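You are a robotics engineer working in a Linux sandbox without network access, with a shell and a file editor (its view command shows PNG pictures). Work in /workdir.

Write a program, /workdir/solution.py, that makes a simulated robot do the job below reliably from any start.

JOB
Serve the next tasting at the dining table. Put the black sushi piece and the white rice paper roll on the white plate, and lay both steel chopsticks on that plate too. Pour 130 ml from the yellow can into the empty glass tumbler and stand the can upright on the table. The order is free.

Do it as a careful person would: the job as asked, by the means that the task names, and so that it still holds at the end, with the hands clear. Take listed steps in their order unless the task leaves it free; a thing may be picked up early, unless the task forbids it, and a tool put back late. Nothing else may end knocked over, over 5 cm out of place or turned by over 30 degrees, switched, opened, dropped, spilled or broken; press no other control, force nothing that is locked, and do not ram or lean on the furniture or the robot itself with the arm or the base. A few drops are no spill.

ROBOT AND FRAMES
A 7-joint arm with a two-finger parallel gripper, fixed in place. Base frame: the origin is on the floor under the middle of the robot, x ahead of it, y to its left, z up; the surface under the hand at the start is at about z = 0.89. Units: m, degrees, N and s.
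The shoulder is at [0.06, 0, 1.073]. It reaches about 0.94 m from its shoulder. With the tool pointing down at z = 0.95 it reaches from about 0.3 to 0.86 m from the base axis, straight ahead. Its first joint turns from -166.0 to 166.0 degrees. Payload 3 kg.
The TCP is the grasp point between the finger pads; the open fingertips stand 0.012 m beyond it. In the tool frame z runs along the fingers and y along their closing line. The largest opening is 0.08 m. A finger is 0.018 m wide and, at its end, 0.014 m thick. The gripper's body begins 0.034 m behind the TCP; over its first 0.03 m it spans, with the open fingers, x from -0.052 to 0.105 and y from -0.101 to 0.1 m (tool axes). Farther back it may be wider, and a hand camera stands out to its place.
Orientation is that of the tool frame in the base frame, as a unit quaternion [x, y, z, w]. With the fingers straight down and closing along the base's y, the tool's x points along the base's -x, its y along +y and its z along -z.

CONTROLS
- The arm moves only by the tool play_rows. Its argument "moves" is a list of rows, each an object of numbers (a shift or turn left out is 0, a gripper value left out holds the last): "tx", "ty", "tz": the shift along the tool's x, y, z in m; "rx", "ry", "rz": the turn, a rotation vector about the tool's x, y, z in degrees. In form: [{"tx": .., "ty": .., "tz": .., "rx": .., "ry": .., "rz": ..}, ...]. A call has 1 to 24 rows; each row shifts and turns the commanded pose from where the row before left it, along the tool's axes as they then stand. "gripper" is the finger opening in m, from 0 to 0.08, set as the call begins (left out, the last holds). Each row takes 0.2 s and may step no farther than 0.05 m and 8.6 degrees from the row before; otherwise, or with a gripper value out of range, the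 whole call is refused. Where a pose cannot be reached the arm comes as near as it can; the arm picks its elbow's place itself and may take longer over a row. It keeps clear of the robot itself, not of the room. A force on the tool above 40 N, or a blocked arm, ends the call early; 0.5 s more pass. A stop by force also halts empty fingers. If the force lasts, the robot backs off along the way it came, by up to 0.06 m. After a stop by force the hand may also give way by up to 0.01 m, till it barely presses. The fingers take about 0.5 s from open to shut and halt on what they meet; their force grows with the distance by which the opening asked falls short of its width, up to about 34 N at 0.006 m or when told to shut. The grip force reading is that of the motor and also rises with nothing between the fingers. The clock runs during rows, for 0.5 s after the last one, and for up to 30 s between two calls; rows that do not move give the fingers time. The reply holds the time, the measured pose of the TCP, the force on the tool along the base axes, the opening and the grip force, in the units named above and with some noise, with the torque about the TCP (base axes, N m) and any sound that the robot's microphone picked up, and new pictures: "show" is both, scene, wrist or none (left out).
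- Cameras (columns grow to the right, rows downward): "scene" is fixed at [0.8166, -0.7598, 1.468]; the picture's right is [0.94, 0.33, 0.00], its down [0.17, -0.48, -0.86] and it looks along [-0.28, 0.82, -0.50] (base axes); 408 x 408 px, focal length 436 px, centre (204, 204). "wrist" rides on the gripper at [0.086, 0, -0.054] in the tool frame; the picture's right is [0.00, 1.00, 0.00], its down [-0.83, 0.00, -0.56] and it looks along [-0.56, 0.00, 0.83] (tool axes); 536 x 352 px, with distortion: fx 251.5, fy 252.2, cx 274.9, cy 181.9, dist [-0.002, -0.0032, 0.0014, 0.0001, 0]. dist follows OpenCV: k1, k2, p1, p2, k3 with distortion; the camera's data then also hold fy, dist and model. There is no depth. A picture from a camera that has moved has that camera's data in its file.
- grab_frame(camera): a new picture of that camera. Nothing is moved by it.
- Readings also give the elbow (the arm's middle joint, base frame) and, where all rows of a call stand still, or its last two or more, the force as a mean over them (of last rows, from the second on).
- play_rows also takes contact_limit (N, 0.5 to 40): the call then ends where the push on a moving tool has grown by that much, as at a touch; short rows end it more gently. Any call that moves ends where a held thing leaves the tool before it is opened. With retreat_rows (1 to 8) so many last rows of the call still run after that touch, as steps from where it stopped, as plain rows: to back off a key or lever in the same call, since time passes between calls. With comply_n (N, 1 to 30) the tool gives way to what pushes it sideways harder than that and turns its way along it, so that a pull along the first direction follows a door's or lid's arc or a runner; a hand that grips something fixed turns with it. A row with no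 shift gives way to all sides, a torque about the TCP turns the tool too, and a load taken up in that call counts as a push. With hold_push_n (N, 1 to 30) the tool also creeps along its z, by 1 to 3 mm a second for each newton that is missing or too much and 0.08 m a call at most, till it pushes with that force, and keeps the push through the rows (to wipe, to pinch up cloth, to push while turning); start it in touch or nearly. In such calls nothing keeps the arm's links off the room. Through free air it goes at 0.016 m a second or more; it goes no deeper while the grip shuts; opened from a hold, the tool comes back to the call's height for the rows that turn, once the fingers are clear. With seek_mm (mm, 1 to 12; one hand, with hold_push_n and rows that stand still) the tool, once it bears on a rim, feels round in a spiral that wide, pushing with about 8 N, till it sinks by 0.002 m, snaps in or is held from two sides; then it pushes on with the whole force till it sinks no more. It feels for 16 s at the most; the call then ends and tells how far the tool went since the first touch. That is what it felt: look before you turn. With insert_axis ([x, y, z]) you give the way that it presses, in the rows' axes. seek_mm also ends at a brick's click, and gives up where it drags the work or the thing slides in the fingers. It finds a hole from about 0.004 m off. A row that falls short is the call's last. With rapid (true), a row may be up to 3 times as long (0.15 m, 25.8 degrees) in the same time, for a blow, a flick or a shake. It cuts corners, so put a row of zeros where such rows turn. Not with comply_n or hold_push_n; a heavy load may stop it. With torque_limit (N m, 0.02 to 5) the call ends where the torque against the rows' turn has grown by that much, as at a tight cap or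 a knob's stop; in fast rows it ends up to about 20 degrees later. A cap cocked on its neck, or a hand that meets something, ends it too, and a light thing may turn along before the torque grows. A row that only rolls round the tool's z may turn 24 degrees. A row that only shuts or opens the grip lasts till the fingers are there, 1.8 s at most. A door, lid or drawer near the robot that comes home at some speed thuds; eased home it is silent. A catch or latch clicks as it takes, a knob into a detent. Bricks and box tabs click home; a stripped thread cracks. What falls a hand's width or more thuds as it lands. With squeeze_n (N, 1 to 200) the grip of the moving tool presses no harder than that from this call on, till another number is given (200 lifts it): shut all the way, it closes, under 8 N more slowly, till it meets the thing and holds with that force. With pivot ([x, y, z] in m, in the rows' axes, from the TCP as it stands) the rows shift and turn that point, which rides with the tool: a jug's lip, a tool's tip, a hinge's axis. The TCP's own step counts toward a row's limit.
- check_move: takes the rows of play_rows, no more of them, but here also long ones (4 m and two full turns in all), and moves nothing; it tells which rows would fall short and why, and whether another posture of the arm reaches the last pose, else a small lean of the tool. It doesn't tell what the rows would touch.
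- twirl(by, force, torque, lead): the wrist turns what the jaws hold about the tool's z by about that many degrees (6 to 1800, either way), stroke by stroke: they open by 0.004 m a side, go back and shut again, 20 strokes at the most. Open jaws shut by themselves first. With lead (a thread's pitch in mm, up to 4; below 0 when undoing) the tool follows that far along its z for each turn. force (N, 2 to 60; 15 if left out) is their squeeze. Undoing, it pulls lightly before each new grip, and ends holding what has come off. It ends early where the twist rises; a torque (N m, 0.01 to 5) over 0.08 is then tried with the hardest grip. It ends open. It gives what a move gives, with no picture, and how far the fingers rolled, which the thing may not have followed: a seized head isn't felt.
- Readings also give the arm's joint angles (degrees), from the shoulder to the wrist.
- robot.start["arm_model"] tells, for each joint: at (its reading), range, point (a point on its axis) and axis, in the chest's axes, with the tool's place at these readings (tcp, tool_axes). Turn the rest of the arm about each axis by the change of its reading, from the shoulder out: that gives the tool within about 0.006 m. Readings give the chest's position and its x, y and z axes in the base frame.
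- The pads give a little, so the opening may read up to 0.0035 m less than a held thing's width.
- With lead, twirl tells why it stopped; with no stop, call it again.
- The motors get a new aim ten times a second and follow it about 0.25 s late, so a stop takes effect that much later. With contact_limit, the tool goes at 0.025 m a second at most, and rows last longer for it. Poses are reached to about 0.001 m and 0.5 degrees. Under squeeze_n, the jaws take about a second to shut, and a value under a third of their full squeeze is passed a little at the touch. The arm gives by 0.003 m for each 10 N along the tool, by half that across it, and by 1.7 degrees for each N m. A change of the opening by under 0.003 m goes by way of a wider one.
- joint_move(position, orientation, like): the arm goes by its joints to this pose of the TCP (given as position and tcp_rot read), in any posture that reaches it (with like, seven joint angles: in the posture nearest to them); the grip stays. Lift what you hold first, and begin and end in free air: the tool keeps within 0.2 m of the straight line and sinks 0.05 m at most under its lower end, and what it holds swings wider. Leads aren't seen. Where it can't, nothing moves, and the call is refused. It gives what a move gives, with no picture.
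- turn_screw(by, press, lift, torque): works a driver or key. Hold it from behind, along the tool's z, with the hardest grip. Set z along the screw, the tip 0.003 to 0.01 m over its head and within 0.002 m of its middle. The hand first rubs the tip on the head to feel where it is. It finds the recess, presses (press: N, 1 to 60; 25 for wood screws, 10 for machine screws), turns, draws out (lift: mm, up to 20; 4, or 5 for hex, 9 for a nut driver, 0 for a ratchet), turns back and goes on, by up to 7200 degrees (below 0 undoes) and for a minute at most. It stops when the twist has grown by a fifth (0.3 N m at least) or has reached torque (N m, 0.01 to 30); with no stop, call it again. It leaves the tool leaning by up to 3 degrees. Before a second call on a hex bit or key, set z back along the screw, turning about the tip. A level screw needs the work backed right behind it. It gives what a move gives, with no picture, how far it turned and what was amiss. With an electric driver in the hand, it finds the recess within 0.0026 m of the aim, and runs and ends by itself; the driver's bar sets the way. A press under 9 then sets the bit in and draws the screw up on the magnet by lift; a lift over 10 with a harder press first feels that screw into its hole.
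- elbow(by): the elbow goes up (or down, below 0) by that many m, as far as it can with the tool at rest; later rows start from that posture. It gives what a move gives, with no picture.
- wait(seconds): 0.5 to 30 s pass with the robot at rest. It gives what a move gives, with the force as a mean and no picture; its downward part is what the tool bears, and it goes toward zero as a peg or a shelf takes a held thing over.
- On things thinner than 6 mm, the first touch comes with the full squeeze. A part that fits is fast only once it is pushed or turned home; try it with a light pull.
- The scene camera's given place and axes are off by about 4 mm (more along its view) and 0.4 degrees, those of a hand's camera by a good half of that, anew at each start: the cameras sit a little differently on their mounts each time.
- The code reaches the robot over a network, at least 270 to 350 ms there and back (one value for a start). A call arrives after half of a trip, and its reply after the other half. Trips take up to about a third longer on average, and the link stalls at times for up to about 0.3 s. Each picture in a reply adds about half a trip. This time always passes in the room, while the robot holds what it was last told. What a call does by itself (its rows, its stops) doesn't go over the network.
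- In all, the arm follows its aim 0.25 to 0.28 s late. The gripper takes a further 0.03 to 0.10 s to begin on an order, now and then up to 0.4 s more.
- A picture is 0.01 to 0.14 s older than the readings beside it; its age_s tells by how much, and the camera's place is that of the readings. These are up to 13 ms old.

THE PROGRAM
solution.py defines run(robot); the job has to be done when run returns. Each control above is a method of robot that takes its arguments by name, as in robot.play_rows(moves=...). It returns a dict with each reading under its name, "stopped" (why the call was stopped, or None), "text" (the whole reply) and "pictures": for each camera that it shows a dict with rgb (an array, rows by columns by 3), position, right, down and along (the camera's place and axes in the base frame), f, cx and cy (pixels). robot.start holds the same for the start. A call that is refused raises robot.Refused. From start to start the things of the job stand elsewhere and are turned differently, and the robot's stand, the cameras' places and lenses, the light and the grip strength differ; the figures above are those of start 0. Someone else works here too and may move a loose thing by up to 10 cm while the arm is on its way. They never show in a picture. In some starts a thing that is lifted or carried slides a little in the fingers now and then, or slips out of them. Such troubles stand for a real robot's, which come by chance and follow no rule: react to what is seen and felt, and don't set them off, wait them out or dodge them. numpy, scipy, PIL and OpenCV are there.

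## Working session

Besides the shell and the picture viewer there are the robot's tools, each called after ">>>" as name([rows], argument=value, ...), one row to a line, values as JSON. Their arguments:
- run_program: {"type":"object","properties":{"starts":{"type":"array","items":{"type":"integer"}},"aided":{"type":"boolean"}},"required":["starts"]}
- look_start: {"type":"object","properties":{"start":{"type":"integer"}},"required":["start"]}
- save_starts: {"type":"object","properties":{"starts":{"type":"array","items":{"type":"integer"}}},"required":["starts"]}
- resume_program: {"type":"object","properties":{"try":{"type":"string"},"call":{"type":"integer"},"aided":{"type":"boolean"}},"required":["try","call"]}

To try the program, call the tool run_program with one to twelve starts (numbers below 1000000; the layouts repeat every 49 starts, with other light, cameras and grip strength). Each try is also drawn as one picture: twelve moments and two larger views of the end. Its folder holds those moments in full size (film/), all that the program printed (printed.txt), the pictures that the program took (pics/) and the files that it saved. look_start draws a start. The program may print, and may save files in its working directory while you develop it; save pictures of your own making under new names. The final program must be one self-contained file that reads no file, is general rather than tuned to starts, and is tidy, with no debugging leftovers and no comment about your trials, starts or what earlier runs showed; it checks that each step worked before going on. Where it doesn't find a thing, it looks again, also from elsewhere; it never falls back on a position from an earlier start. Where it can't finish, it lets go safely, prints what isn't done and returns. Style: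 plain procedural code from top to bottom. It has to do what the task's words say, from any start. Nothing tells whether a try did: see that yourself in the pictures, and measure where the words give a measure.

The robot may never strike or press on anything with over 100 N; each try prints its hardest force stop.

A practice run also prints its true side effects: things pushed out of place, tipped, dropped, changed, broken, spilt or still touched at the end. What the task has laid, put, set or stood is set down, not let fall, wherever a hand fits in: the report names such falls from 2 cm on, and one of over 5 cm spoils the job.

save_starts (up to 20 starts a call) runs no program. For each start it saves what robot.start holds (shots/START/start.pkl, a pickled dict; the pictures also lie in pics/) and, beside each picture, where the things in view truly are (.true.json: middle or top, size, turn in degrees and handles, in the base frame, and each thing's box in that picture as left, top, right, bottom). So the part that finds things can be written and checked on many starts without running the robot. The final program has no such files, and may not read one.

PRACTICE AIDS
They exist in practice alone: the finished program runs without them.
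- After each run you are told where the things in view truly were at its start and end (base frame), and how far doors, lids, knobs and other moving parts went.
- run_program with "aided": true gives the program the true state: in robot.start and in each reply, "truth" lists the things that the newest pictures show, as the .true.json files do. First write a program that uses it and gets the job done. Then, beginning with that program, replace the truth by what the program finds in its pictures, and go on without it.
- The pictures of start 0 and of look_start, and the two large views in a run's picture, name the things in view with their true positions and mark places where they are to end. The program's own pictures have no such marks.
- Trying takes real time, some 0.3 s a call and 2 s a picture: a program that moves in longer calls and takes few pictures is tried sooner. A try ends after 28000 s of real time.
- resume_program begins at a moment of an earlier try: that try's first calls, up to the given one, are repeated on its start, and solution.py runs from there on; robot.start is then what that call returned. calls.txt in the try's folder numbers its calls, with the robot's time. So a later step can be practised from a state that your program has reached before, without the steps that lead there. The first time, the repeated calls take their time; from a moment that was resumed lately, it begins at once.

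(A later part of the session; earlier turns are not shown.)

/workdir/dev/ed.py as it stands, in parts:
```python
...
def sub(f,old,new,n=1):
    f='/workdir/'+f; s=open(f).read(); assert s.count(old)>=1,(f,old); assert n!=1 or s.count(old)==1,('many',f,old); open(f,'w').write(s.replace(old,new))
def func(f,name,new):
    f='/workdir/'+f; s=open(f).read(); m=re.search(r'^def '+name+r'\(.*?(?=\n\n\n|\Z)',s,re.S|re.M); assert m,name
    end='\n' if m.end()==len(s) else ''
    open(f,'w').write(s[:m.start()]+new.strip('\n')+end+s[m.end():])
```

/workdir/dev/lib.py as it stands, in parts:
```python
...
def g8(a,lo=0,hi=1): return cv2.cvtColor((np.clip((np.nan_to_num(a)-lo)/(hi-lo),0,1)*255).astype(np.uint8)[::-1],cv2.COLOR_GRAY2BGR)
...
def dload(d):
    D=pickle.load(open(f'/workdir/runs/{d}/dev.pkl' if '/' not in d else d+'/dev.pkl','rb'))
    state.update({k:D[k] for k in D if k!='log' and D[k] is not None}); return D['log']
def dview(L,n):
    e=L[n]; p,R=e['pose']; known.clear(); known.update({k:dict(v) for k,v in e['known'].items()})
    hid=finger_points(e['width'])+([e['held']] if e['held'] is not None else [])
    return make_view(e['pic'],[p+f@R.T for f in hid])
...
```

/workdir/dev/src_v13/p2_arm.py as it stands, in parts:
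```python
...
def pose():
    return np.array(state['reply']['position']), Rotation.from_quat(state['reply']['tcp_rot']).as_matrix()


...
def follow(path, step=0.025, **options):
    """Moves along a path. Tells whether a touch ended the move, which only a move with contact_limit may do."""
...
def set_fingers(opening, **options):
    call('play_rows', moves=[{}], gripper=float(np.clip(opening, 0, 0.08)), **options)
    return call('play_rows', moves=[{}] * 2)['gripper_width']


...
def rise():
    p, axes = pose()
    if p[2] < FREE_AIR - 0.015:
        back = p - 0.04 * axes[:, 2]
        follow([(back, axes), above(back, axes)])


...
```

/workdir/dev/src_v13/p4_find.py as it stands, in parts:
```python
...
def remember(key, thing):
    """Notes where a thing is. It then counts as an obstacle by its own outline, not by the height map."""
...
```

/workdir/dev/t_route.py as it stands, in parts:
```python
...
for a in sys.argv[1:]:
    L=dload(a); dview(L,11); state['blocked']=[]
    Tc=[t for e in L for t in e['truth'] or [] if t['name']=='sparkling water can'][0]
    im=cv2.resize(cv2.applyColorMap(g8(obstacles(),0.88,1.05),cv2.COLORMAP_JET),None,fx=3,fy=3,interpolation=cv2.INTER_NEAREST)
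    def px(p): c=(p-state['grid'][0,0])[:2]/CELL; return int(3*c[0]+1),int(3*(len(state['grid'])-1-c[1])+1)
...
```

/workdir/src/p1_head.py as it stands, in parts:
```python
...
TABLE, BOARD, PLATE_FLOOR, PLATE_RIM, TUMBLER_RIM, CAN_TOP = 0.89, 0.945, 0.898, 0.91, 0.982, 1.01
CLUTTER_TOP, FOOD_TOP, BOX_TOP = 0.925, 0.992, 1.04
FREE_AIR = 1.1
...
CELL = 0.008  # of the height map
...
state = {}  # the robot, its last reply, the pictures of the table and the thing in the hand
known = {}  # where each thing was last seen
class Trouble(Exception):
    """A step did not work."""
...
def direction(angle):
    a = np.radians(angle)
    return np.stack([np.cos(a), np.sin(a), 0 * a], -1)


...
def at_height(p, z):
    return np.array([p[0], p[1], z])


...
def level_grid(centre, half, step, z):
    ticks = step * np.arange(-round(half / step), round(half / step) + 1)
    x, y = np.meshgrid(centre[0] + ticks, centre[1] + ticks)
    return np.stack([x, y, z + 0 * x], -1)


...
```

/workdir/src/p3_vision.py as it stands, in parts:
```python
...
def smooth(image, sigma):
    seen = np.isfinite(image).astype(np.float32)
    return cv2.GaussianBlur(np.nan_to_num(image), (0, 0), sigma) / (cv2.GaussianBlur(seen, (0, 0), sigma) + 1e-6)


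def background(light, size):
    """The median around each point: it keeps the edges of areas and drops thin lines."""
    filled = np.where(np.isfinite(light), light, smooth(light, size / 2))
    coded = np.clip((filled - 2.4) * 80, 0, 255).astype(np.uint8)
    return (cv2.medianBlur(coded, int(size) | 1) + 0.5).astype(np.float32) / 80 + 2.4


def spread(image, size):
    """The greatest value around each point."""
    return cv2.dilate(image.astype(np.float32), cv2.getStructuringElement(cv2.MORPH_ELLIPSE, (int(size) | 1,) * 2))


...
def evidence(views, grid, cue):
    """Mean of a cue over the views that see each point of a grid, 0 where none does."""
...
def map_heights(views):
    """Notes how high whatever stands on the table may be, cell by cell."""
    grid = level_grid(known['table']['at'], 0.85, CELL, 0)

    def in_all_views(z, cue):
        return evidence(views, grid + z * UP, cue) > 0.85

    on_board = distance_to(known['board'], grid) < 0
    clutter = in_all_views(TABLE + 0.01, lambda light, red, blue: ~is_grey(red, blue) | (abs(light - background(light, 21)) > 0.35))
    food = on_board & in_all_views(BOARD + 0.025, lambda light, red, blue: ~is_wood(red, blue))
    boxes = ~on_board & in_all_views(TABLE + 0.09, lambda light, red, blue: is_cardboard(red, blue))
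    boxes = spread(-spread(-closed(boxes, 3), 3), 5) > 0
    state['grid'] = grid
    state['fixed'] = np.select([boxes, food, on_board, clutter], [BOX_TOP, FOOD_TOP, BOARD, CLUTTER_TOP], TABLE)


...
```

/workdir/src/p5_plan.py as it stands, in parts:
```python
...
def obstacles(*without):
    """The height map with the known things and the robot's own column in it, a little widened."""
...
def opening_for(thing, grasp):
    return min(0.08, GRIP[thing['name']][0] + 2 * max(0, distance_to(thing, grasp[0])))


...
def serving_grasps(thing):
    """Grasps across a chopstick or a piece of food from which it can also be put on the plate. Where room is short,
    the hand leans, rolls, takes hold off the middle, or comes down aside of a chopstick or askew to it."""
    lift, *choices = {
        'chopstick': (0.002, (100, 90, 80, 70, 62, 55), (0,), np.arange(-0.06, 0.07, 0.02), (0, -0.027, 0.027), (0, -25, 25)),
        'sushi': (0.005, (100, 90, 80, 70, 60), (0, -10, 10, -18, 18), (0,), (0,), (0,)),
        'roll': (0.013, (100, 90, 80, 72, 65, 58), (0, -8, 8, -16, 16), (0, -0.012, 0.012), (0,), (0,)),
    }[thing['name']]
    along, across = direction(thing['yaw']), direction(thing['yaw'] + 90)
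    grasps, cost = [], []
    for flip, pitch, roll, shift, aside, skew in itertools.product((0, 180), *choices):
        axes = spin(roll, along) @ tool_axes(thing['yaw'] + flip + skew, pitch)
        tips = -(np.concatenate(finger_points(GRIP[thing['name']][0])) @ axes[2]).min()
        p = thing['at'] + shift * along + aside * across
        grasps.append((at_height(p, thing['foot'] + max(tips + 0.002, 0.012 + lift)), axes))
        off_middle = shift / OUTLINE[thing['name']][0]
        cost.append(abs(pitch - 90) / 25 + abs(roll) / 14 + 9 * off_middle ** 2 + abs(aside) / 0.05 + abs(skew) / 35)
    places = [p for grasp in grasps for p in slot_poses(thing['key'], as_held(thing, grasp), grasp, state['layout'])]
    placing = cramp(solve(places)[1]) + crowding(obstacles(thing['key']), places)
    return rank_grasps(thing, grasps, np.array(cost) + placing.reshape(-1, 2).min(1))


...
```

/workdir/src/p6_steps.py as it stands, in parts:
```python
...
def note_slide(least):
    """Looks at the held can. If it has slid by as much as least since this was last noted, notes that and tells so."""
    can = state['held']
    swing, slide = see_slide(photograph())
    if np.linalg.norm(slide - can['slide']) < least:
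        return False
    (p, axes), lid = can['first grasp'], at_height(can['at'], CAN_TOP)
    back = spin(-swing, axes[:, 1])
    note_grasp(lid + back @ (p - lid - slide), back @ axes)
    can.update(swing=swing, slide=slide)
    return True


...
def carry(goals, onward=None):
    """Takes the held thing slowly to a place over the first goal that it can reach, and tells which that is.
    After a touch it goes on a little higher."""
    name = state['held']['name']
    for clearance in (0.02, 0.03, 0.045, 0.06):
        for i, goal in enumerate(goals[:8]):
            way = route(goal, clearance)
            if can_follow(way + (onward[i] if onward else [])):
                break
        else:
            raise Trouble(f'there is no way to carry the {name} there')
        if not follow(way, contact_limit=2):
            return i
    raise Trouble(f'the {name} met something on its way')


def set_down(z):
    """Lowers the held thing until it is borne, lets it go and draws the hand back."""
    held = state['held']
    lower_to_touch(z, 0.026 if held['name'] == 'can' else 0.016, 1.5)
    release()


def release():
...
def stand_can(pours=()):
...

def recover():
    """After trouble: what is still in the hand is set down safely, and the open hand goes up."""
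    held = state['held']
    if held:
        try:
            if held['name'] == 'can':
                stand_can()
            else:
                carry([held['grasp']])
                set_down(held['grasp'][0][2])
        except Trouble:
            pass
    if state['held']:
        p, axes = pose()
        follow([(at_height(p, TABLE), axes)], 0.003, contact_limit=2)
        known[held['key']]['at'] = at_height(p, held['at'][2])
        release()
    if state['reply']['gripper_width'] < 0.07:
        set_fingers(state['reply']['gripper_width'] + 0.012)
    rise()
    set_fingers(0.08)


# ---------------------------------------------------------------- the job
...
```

>>> run_program(starts=[10,20,8], aided=true)

```text
start 10: the program ran to its end; ended at 1226 s after 823 calls; force stops 6, the hardest at 40 N; side effects: none; picture: runs/017_start10/film.png
truly, at the start (base frame, m): steel chopstick middle [0.589, -0.148, 0.893], turned 133.0 degrees; side plate middle [0.393, 0.229, 0.9], turned 41.0 degrees; steel chopstick middle [0.736, -0.068, 0.893], turned -100.0 degrees; sushi piece middle [0.692, 0.22, 0.958]; rice paper roll middle [0.794, 0.345, 0.966]; sparkling water can middle [0.513, 0.776, 0.95], turned -53.0 degrees; tumbler middle [0.128, 0.53, 0.936], turned 100.0 degrees; pickled cabbage bit middle [0.547, 0.338, 0.95], turned -45.0 degrees; pickled cabbage bit middle [0.595, 0.282, 0.949], turned -45.0 degrees; courgette lasagne middle [0.632, 0.493, 0.963]; nut cheese crumb middle [0.659, 0.407, 0.951], turned -45.0 degrees; teaspoon middle [0.385, 0.499, 0.897], turned 51.0 degrees; brown paper liner middle [0.653, 0.489, 0.945]; steel fork middle [0.602, 0.563, 0.955], turned 34.0 degrees; nut cheese crumb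 middle [0.711, 0.428, 0.949], turned -45.0 degrees; bamboo serving board middle [0.703, 0.372, 0.917], turned -40.0 degrees
truly, at the end (base frame, m): steel chopstick middle [0.606, -0.141, 0.893], turned 138.0 degrees; side plate middle [0.393, 0.229, 0.9], turned 41.0 degrees; steel chopstick middle [0.736, -0.068, 0.893], turned -100.0 degrees; sushi piece middle [0.692, 0.22, 0.958]; rice paper roll middle [0.794, 0.345, 0.966]; sparkling water can middle [0.513, 0.776, 0.95], turned -53.0 degrees; tumbler middle [0.128, 0.53, 0.936], turned 100.0 degrees; dessert takeaway box front flap middle [0.874, -0.001, 0.982], turned to 100.0 degrees (shut 0.0, open 100.0); dessert takeaway box left flap middle [0.849, 0.107, 0.98], turned to 88.0 degrees (shut 0.0, open 100.0); dessert takeaway box middle [0.917, 0.058, 0.922], turned -36.0 degrees; dessert takeaway box right flap middle [0.991, 0.005, 0.979], turned to 104.0 degrees (shut 0.0, open 100.0); dessert takeaway box back flap middle [0.956, 0.112, 0.982], turned to 86.0 degrees (shut 0.0, open 100.0)
truly, parts that move: dessert takeaway box front flap turns from 0 (shut) to 100 (open) degrees: 100 at the start, 100 to 100 on the way, 100 at the end; dessert takeaway box left flap turns from 0 (shut) to 100 (open) degrees: 88 at the start, 88 to 88 on the way, 88 at the end; dessert takeaway box right flap turns from 0 (shut) to 100 (open) degrees: 104 at the start, 104 to 104 on the way, 104 at the end; dessert takeaway box back flap turns from 0 (shut) to 100 (open) degrees: 86 at the start, 86 to 86 on the way, 86 at the end
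6 C 0.0037 0.0001 moved 0.008 0
A lost 0 of 25 w [0.0033 0.0036 0.0038 0.0042] f 13.0
B lost 0 of 25 w [0.003  0.0032 0.0033 0.0035] f 24.9
C lost 1 of 25 w [0.0036 0.0038 0.0039 0.0042] f 6.5
D lost 0 of 25 w [0.0035 0.0036 0.0038 0.0039] f 12.6

start 20: the program ran to its end; ended at 1280 s after 817 calls; force stops 4, the hardest at 40 N; side effects: none; picture: runs/017_start20/film.png
truly, at the start (base frame, m): steel chopstick middle [0.567, -0.091, 0.893], turned -169.0 degrees; side plate middle [0.419, 0.121, 0.9], turned 86.0 degrees; steel chopstick middle [0.707, -0.153, 0.893], turned -130.0 degrees; sushi piece middle [0.727, 0.185, 0.958]; rice paper roll middle [0.829, 0.31, 0.966]; sparkling water can middle [0.361, 0.575, 0.95], turned -52.0 degrees; tumbler middle [0.346, 0.322, 0.936], turned 132.0 degrees; pickled cabbage bit middle [0.582, 0.303, 0.95], turned -45.0 degrees; pickled cabbage bit middle [0.63, 0.247, 0.949], turned -45.0 degrees
truly, at the end (base frame, m): steel chopstick middle [0.568, -0.089, 0.893], turned -154.0 degrees; side plate middle [0.419, 0.121, 0.9], turned 86.0 degrees; steel chopstick middle [0.707, -0.153, 0.893], turned -130.0 degrees; sushi piece middle [0.727, 0.185, 0.958]; rice paper roll middle [0.829, 0.31, 0.966]; sparkling water can middle [0.361, 0.575, 0.95], turned -52.0 degrees; tumbler middle [0.346, 0.322, 0.936], turned 132.0 degrees; pickled cabbage bit middle [0.63, 0.247, 0.949], turned -45.0 degrees; dessert takeaway box front flap middle [0.909, -0.036, 0.982], turned to 100.0 degrees (shut 0.0, open 100.0); dessert takeaway box left flap middle [0.885, 0.072, 0.98], turned to 88.0 degrees (shut 0.0, open 100.0); pickled cabbage bit middle [0.582, 0.303, 0.95], turned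 -45.0 degrees; dessert takeaway box middle [0.952, 0.023, 0.922], turned -36.0 degrees
truly, parts that move: dessert takeaway box front flap turns from 0 (shut) to 100 (open) degrees: 100 at the start, 100 to 100 on the way, 100 at the end; dessert takeaway box left flap turns from 0 (shut) to 100 (open) degrees: 88 at the start, 88 to 88 on the way, 88 at the end; dessert takeaway box back flap turns from 0 (shut) to 100 (open) degrees: 86 at the start, 86 to 86 on the way, 86 at the end; dessert takeaway box right flap turns from 0 (shut) to 100 (open) degrees: 104 at the start, 104 to 104 on the way, 104 at the end
A lost 0 of 25 w [0.0034 0.0035 0.0036 0.0041] f 12.3
B lost 0 of 25 w [0.003  0.0031 0.0032 0.0035] f 36.0
C lost 0 of 25 w [0.0035 0.0039 0.004  0.0042] f 8.2
D lost 0 of 25 w [0.0033 0.0036 0.0038 0.0042] f 12.0

start 8: the program ran to its end; ended at 1287 s after 820 calls; force stops 5, the hardest at 40 N; side effects: none; picture: runs/017_start8/film.png
truly, at the start (base frame, m): steel chopstick middle [0.585, -0.099, 0.893], turned -113.0 degrees; side plate middle [0.427, 0.195, 0.9], turned -49.0 degrees; steel chopstick middle [0.806, -0.179, 0.893], turned 120.0 degrees; sushi piece middle [0.727, 0.185, 0.958]; rice paper roll middle [0.829, 0.31, 0.966]; sparkling water can middle [0.583, 0.622, 0.95], turned 94.0 degrees; tumbler middle [0.249, 0.256, 0.936], turned 31.0 degrees; pickled cabbage bit middle [0.582, 0.303, 0.95], turned -45.0 degrees; pickled cabbage bit middle [0.63, 0.247, 0.949], turned -45.0 degrees
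truly, at the end (base frame, m): steel chopstick middle [0.52, -0.036, 0.893], turned -111.0 degrees; side plate middle [0.427, 0.195, 0.9], turned -49.0 degrees; steel chopstick middle [0.806, -0.179, 0.893], turned 120.0 degrees; sushi piece middle [0.727, 0.185, 0.958]; rice paper roll middle [0.829, 0.31, 0.966]; sparkling water can middle [0.583, 0.622, 0.95], turned 94.0 degrees; tumbler middle [0.249, 0.256, 0.936], turned 31.0 degrees; pickled cabbage bit middle [0.582, 0.303, 0.95], turned -45.0 degrees; dessert takeaway box left flap middle [0.885, 0.072, 0.98], turned to 88.0 degrees (shut 0.0, open 100.0); dessert takeaway box front flap middle [0.909, -0.036, 0.982], turned to 100.0 degrees (shut 0.0, open 100.0); bamboo serving board middle [0.738, 0.337, 0.917], turned -40.0 degrees; dessert takeaway box middle [0.952, 0.023, 0.922], turned -36.0 degrees; nut cheese crumb middle [0.694, 0.371, 0.951], turned -45.0 degrees
truly, parts that move: dessert takeaway box front flap turns from 0 (shut) to 100 (open) degrees: 100 at the start, 100 to 100 on the way, 100 at the end; dessert takeaway box left flap turns from 0 (shut) to 100 (open) degrees: 88 at the start, 88 to 88 on the way, 88 at the end; dessert takeaway box back flap turns from 0 (shut) to 100 (open) degrees: 86 at the start, 86 to 86 on the way, 86 at the end; dessert takeaway box right flap turns from 0 (shut) to 100 (open) degrees: 104 at the start, 104 to 104 on the way, 104 at the end
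0 A 0.0001 0.0001 moved 0.073 0
A lost 1 of 25 w [0.0033 0.0036 0.0037 0.0043] f 11.6
B lost 0 of 25 w [0.0028 0.003  0.0033 0.0035] f 35.0
C lost 0 of 25 w [0.0036 0.0037 0.0038 0.0041] f 7.8
D lost 0 of 25 w [0.0032 0.0034 0.0036 0.004 ] f 11.5
```

```bash
cd /workdir; cat > /tmp/e3.py <<'E'
exec(open('/workdir/dev/ed.py').read())
P1,P2,P3,P5,P6='src/p1_head.py','src/p2_arm.py','src/p3_vision.py','src/p5_plan.py','src/p6_steps.py'
sub(P1,"CLUTTER_TOP, FOOD_TOP, BOX_TOP = 0.925, 0.992, 1.04","CUTLERY_TOP, CLUTTER_TOP, FOOD_TOP, BOX_TOP = 0.896, 0.925, 0.992, 1.04")
sub(P3,"""    clutter = in_all_views(""","""    fine = level_grid(known['table']['at'], (len(grid) // 2) * CELL, CELL / 3, CUTLERY_TOP)
    lines = evidence(views, fine, lambda light, red, blue: np.minimum(abs(light - background(light, 17)) / 0.15, 1))
    cutlery = spread(smooth(lines, 1.2), 3)[::3, ::3] > 0.48
    clutter = in_all_views(""")
sub(P3,"np.select([boxes, food, on_board, clutter], [BOX_TOP, FOOD_TOP, BOARD, CLUTTER_TOP], TABLE)","np.select([boxes, food, on_board, clutter, cutlery], [BOX_TOP, FOOD_TOP, BOARD, CLUTTER_TOP, CUTLERY_TOP], TABLE)")
sub(P5,"GRIP[thing['name']][0] + 2 * max(0,","GRIP[thing['name']][0] + 3 * max(0,")
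sub(P5,"    along, across = direction(thing['yaw']), direction(thing['yaw'] + 90)\n    grasps, cost = [], []\n","    along, grasps, cost = direction(thing['yaw']), [], []\n")
sub(P5,"p = thing['at'] + shift * along + aside * across","p = thing['at'] + shift * along + aside * (1 - abs(skew) / 100) * axes[:, 1]")
sub(P6,"    if np.linalg.norm(slide - can['slide']) < least:","    if np.linalg.norm((slide - can['slide']) * [1, 1, 0.4]) < least:  # the lid's height is the least sure")
sub(P6,"""        if not follow(way, contact_limit=2):
            return i
""","""        follow(way[:1], 0.005)
        if not follow(way, contact_limit=2):
            return i
        if name == 'can' and note_slide(0.004):
            raise Trouble('the can slid in the fingers')
""")
func(P6,'recover','''
def recover():
    """After trouble: what is still in the hand is set down safely, and the open hand goes up."""
    held = state['held']
    if held and (pose()[0] + held['points'] @ pose()[1].T)[:, 2].min() > TABLE + 0.006:
        try:
            if held['name'] == 'can':
                stand_can()
            else:
                carry([held['grasp']])
                set_down(held['grasp'][0][2])
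        except Trouble as trouble:
            print(f'Trouble: {trouble}.')
    if state['held']:
        p, axes = pose()
        follow([(at_height(p, TABLE), axes)], 0.003, contact_limit=2)
        known[held['key']]['at'] = at_height(p, held['at'][2])
        release()
    if state['reply']['gripper_width'] < 0.07:
        set_fingers(state['reply']['gripper_width'] + 0.012)
    rise()
    set_fingers(0.08)
''')
sub('dev/t_route.py',"L=dload(a); dview(L,11); state['blocked']=[]","L=dload(a); V=[dview(L,n) for n in range(8)]; dview(L,11); state['blocked']=[]; map_heights(V); [remember(k,known[k]) for k in list(known) if 'foot' in known[k]]")
sub('dev/t_route.py',"g8(obstacles(),0.88,1.05)","g8(np.sqrt(obstacles()-.89),0,.4)")
E
python /tmp/e3.py; time python dev/t_route.py 016_start9 016_start14 016_start29 013_start3 013_start6 013_start32
```

```text
016_start9 ch c0.0 p90 sh0 as0 sk0 n26 z40 room15 t3/1 | ch c2.4 p62 sh-9 as18 sk25 n35 z43 room26 t4/3 | su c0.3 p90 sh0 as0 sk0 n22 z75 room31 t0/0 | ro c0.7 p72 sh0 as0 sk0 n29 z75 room17 t1/2 | foot 0.02 n32 ca c-0.1 p45 sh-0 as-4 sk88 n29 z26 room18 t3/5 |
016_start14 ch c0.8 p70 sh0 as0 sk0 n52 z40 room15 t4/1 | ch c1.6 p70 sh-20 as27 sk0 n29 z45 room16 t4/1 | su c0.8 p80 sh0 as0 sk0 n29 z75 room11 t1/2 | ro c3.3 p65 sh0 as0 sk0 n44 z75 room10 t1/6 | foot 0.02 n105 ca c-0.2 p45 sh-1 as-4 sk69 n31 z26 room33 t3/7 |
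016_start29 ch c0.0 p90 sh0 as0 sk0 n32 z40 room15 t3/3 | ch c1.3 p90 sh9 as18 sk-25 n20 z45 room23 t3/1 | su c1.3 p90 sh0 as0 sk0 n24 z75 room12 t0/1 | ro c2.2 p77 sh0 as0 sk0 n34 z85 room9 t1/2 | foot 0.02 n234 ca c-0.5 p45 sh-4 as-1 sk20 n18 z26 room57 t2/2 |
013_start3 ch c0.0 p90 sh0 as0 sk-0 n28 z40 room18 t2/0 | ch c0.0 p90 sh0 as-0 sk0 n42 z45 room17 t3/1 | su c0.3 p90 sh0 as0 sk0 n23 z75 room11 t0/1 | ro c0.9 p80 sh0 as0 sk0 n46 z75 room7 t1/2 | foot 0.02 n208 ca c-0.6 p45 sh-3 as-2 sk37 n24 z26 room52 t2/2 |
013_start6 ch c0.0 p90 sh0 as-0 sk0 n26 z40 room17 t3/1 | ch c0.0 p90 sh0 as0 sk-0 n25 z45 room14 t4/2 | su c0.0 p90 sh0 as0 sk0 n19 z75 room14 t0/1 | ro c0.9 p80 sh0 as0 sk0 n35 z75 room11 t1/4 | foot 0.02 n39 ca c-0.1 p45 sh1 as-4 sk-82 n28 z26 room11 t2/3 |
013_start32 ch c0.0 p90 sh0 as0 sk0 n21 z40 room17 t3/1 | ch c0.0 p90 sh0 as0 sk0 n15 z45 room20 t3/1 | su c0.0 p90 sh0 as0 sk0 n27 z75 room14 t0/1 | ro c0.6 p82 sh0 as0 sk0 n30 z75 room17 t1/1 | foot 0.02 n3 ca c1.0 p45 sh1 as-4 sk-71 n49 z26 room13 t2/3 |
real	2m8.918s
user	2m5.610s
sys	0m0.840s
```

View /workdir/dev/m1.png

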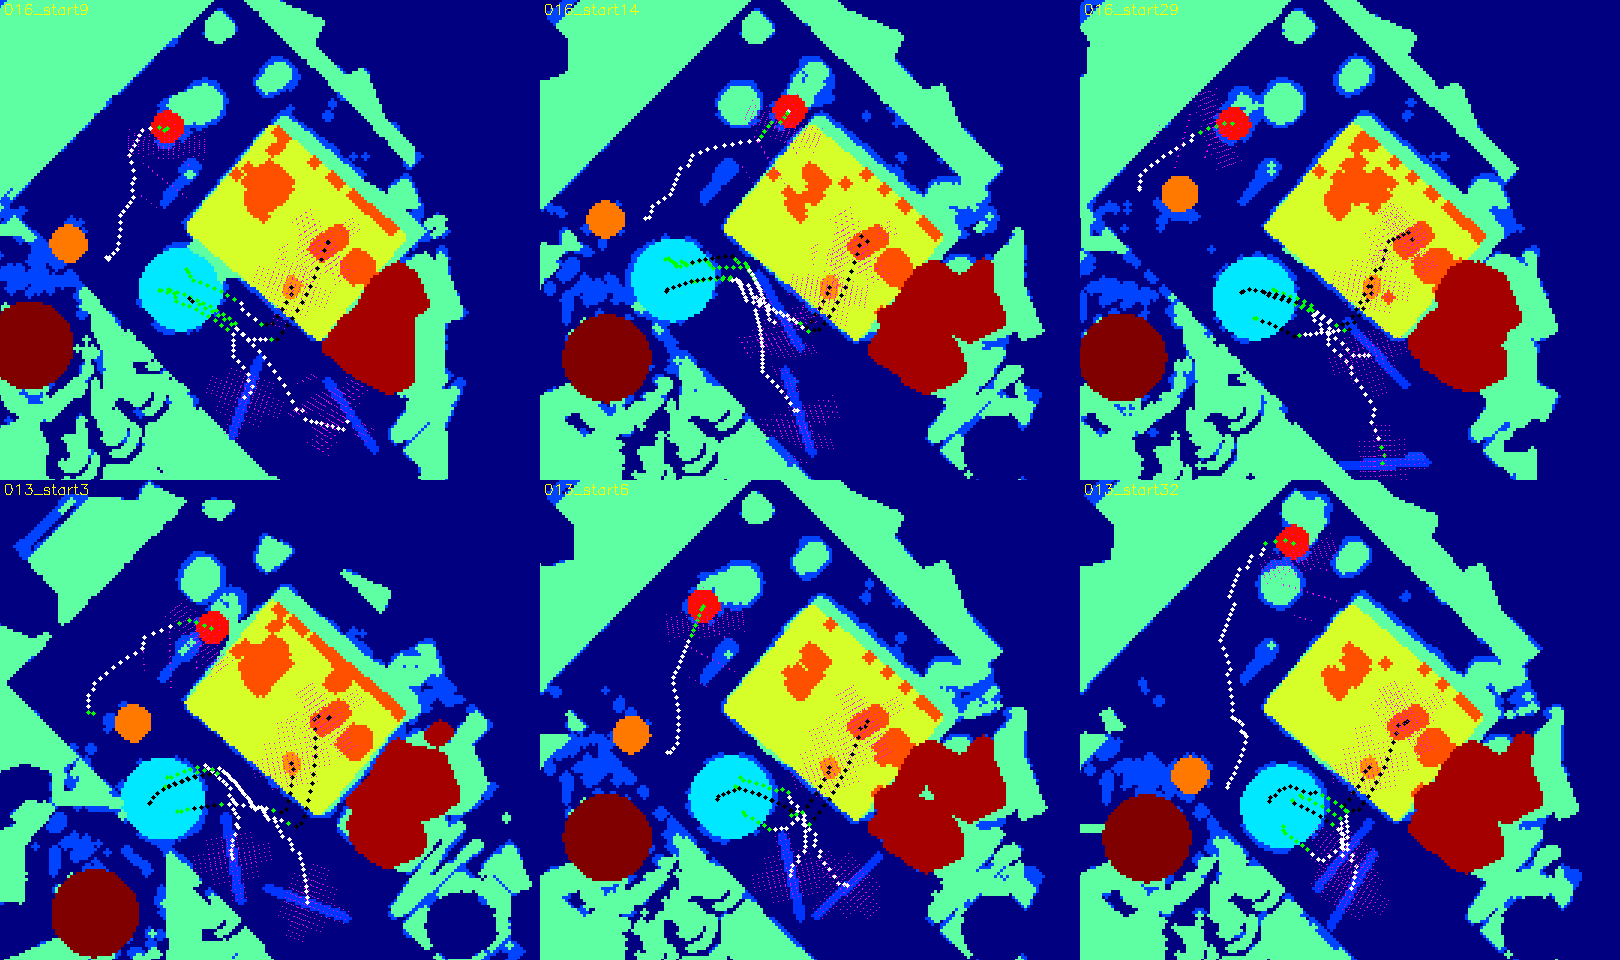

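```bash
cd /workdir; ls; wc -l src/*.py; cat dev/build.sh; cat src/p1_head.py
```

```text
__pycache__
dev
pics
runs
shots
solution.py
src
start0
  156 src/p1_head.py
  163 src/p2_arm.py
  322 src/p3_vision.py
  117 src/p4_find.py
  237 src/p5_plan.py
  316 src/p6_steps.py
 1311 total
cd /workdir; cat src/p[0-9]*.py > solution.py; [ "$1" = final ] || cat dev/shim.py >> solution.py; python -m py_compile solution.py; wc -l solution.py
"""Serves a tasting: two chopsticks, the sushi piece and the rice paper roll go onto the plate,
and 130 ml go from the can into the tumbler.

Things are found with the wrist camera, set down by touch, and the drink is measured by weight.
Lengths are in m, angles in degrees, places in the base frame. A pose is a pair (place, axes).
"""
import itertools

import cv2
import numpy as np
from scipy.ndimage import grey_erosion, maximum_filter1d
from scipy.optimize import least_squares
from scipy.spatial.transform import Rotation

UP = np.array([0.0, 0.0, 1.0])
TABLE, BOARD, PLATE_FLOOR, PLATE_RIM, TUMBLER_RIM, CAN_TOP = 0.89, 0.945, 0.898, 0.91, 0.982, 1.01
CUTLERY_TOP, CLUTTER_TOP, FOOD_TOP, BOX_TOP = 0.896, 0.925, 0.992, 1.04
FREE_AIR = 1.1
NEARBY, EVERYWHERE = 0.14, 0.95
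CELL = 0.008  # of the height map

# Outlines from above: half length, half width, corner radius.
OUTLINE = {
    'table': (0.7, 0.4125, 0.01), 'board': (0.231, 0.18, 0.015), 'plate': (0.099, 0.099, 0.099),
    'tumbler': (0.0385, 0.0385, 0.0385), 'can': (0.033, 0.033, 0.033), 'lid': (0.028, 0.028, 0.028),
    'chopstick': (0.115, 0.002, 0.002), 'sushi': (0.02, 0.013, 0.012), 'roll': (0.047, 0.022, 0.018),
}
HEIGHT = {'plate': 0.02, 'tumbler': 0.092, 'can': 0.12, 'chopstick': 0.005, 'sushi': 0.031, 'roll': 0.047}

# The least score at which a close look counts as having found a thing.
SURE = {'plate': 0.35, 'tumbler': 0.4, 'can': 0.25, 'chopstick': 0.5, 'sushi': 0.7, 'roll': 0.75}

# Opening on the way in, squeeze (N), and the least and greatest width of a good hold.
GRIP = {
    'chopstick': (0.03, 12, 0.001, 0.009), 'sushi': (0.056, 4, 0.012, 0.045),
    'roll': (0.064, 6, 0.03, 0.058), 'can': (0.08, 24, 0.045, 0.072),
}

# Places on the plate, along and across the way the chopsticks lie, in the order of serving.
SLOTS = {'chopstick 1': (0, 0.057), 'chopstick 2': (0, 0.032), 'sushi': (0.05, -0.022), 'roll': (-0.027, -0.023)}

PORTION = 130.0  # ml
NEWTON_PER_ML = 0.00981
HALF_TILT = 48  # here the camera looks past the can at the tumbler
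DRY_TILT = 63  # up to this tilt nothing leaves the can
ML_PER_DEGREE = 8.5  # what leaves it for each further degree
CAN_PITCH = 45
CAN_HOLD = (0.004, 0.022)  # the can is held this far short of its axis and below its top
CAMERA = np.array([0.086, 0.0, -0.054])  # in the tool frame

state = {}  # the robot, its last reply, the pictures of the table and the thing in the hand
known = {}  # where each thing was last seen


class Trouble(Exception):
    """A step did not work."""


# ---------------------------------------------------------------- geometry

def direction(angle):
    a = np.radians(angle)
    return np.stack([np.cos(a), np.sin(a), 0 * a], -1)


def spin(angle, axis=UP):
    return Rotation.from_rotvec(np.radians(angle) * axis).as_matrix()


def wrap(angle):
    return (angle + 180) % 360 - 180


def at_height(p, z):
    return np.array([p[0], p[1], z])


def apart(a, b):
    return np.linalg.norm((a - b)[..., :2], axis=-1)


def bearing(p):
    """Direction of a place as seen from the arm's first axis."""
    d = p - state['axis']
    return np.degrees(np.arctan2(d[..., 1], d[..., 0]))


def reach(p):
    return apart(p, state['axis'])


def polar(angle, radius, z):
    return at_height(state['axis'] + radius * direction(angle), z)


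def tool_axes(azimuth, pitch):
    """Fingers pointing toward azimuth and by pitch below the level, with the camera on top."""
    u, b = direction(azimuth), np.radians(pitch)
    x, z = np.sin(b) * u + np.cos(b) * UP, np.cos(b) * u - np.sin(b) * UP
    return np.stack([x, np.cross(z, x), z], -1)


def azimuth_of(axes):
    return np.degrees(np.arctan2(axes[0, 1], -axes[1, 1]))


def heading(p, axes):
    """The tool's turn about the vertical against its bearing, counted as the last joint runs."""
    twist = np.degrees(np.arctan2(-axes[..., 1, 0] - axes[..., 0, 1], axes[..., 1, 1] - axes[..., 0, 0]))
    return wrap(twist - bearing(p) - 42) + 42


def outside(name, along, across):
    """Distance from the outline of a thing, below 0 within it."""
    length, width, corner = OUTLINE[name]
    a, b = abs(along) - length + corner, abs(across) - width + corner
    return np.hypot(np.maximum(a, 0), np.maximum(b, 0)) + np.minimum(np.maximum(a, b), 0) - corner


def distance_to(thing, points):
    d = points - thing['at']
    return outside(thing['name'], d @ direction(thing['yaw']), d @ direction(thing['yaw'] + 90))


def level_grid(centre, half, step, z):
    ticks = step * np.arange(-round(half / step), round(half / step) + 1)
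    x, y = np.meshgrid(centre[0] + ticks, centre[1] + ticks)
    return np.stack([x, y, z + 0 * x], -1)


def block(x, y, z):
    """Points that fill a box with these ranges."""
    ticks = [np.linspace(lo, hi, 1 + int(np.ceil((hi - lo) / 0.014))) for lo, hi in (x, y, z)]
    return np.stack(np.meshgrid(*ticks), -1).reshape(-1, 3)


def finger_points(opening):
    """The two fingers in the tool frame."""
    sections = ((0.012, 0, 0.014), (-0.008, 0, 0.016), (-0.034, 0.005, 0.027))
    one = np.array([(x, opening / 2 + y, z) for x in (-0.009, 0.009) for z, *sides in sections for y in sides])
    return [one, one * [1, -1, 1]]


def body_points(thing):
    """Points that fill a thing where it stands."""
    length, width, _ = OUTLINE[thing['name']]
    points = block((-length, length), (-width, width), (0, HEIGHT[thing['name']]))
    points = points[outside(thing['name'], points[:, 0], points[:, 1]) < 0.003]
    return points @ spin(thing['yaw']).T + at_height(thing['at'], thing['foot'])


# Palm, camera, the box across from it and the wrist, in the tool frame.
HAND = np.concatenate([
    block((-0.022, 0.022), (-0.101, 0.101), (-0.09, -0.034)), block((0.07, 0.11), (-0.018, 0.018), (-0.08, -0.04)),
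    block((-0.052, -0.025), (-0.02, 0.02), (-0.075, -0.036)), block((-0.06, 0.06), (-0.06, 0.06), (-0.24, -0.115))[::3],
])
```

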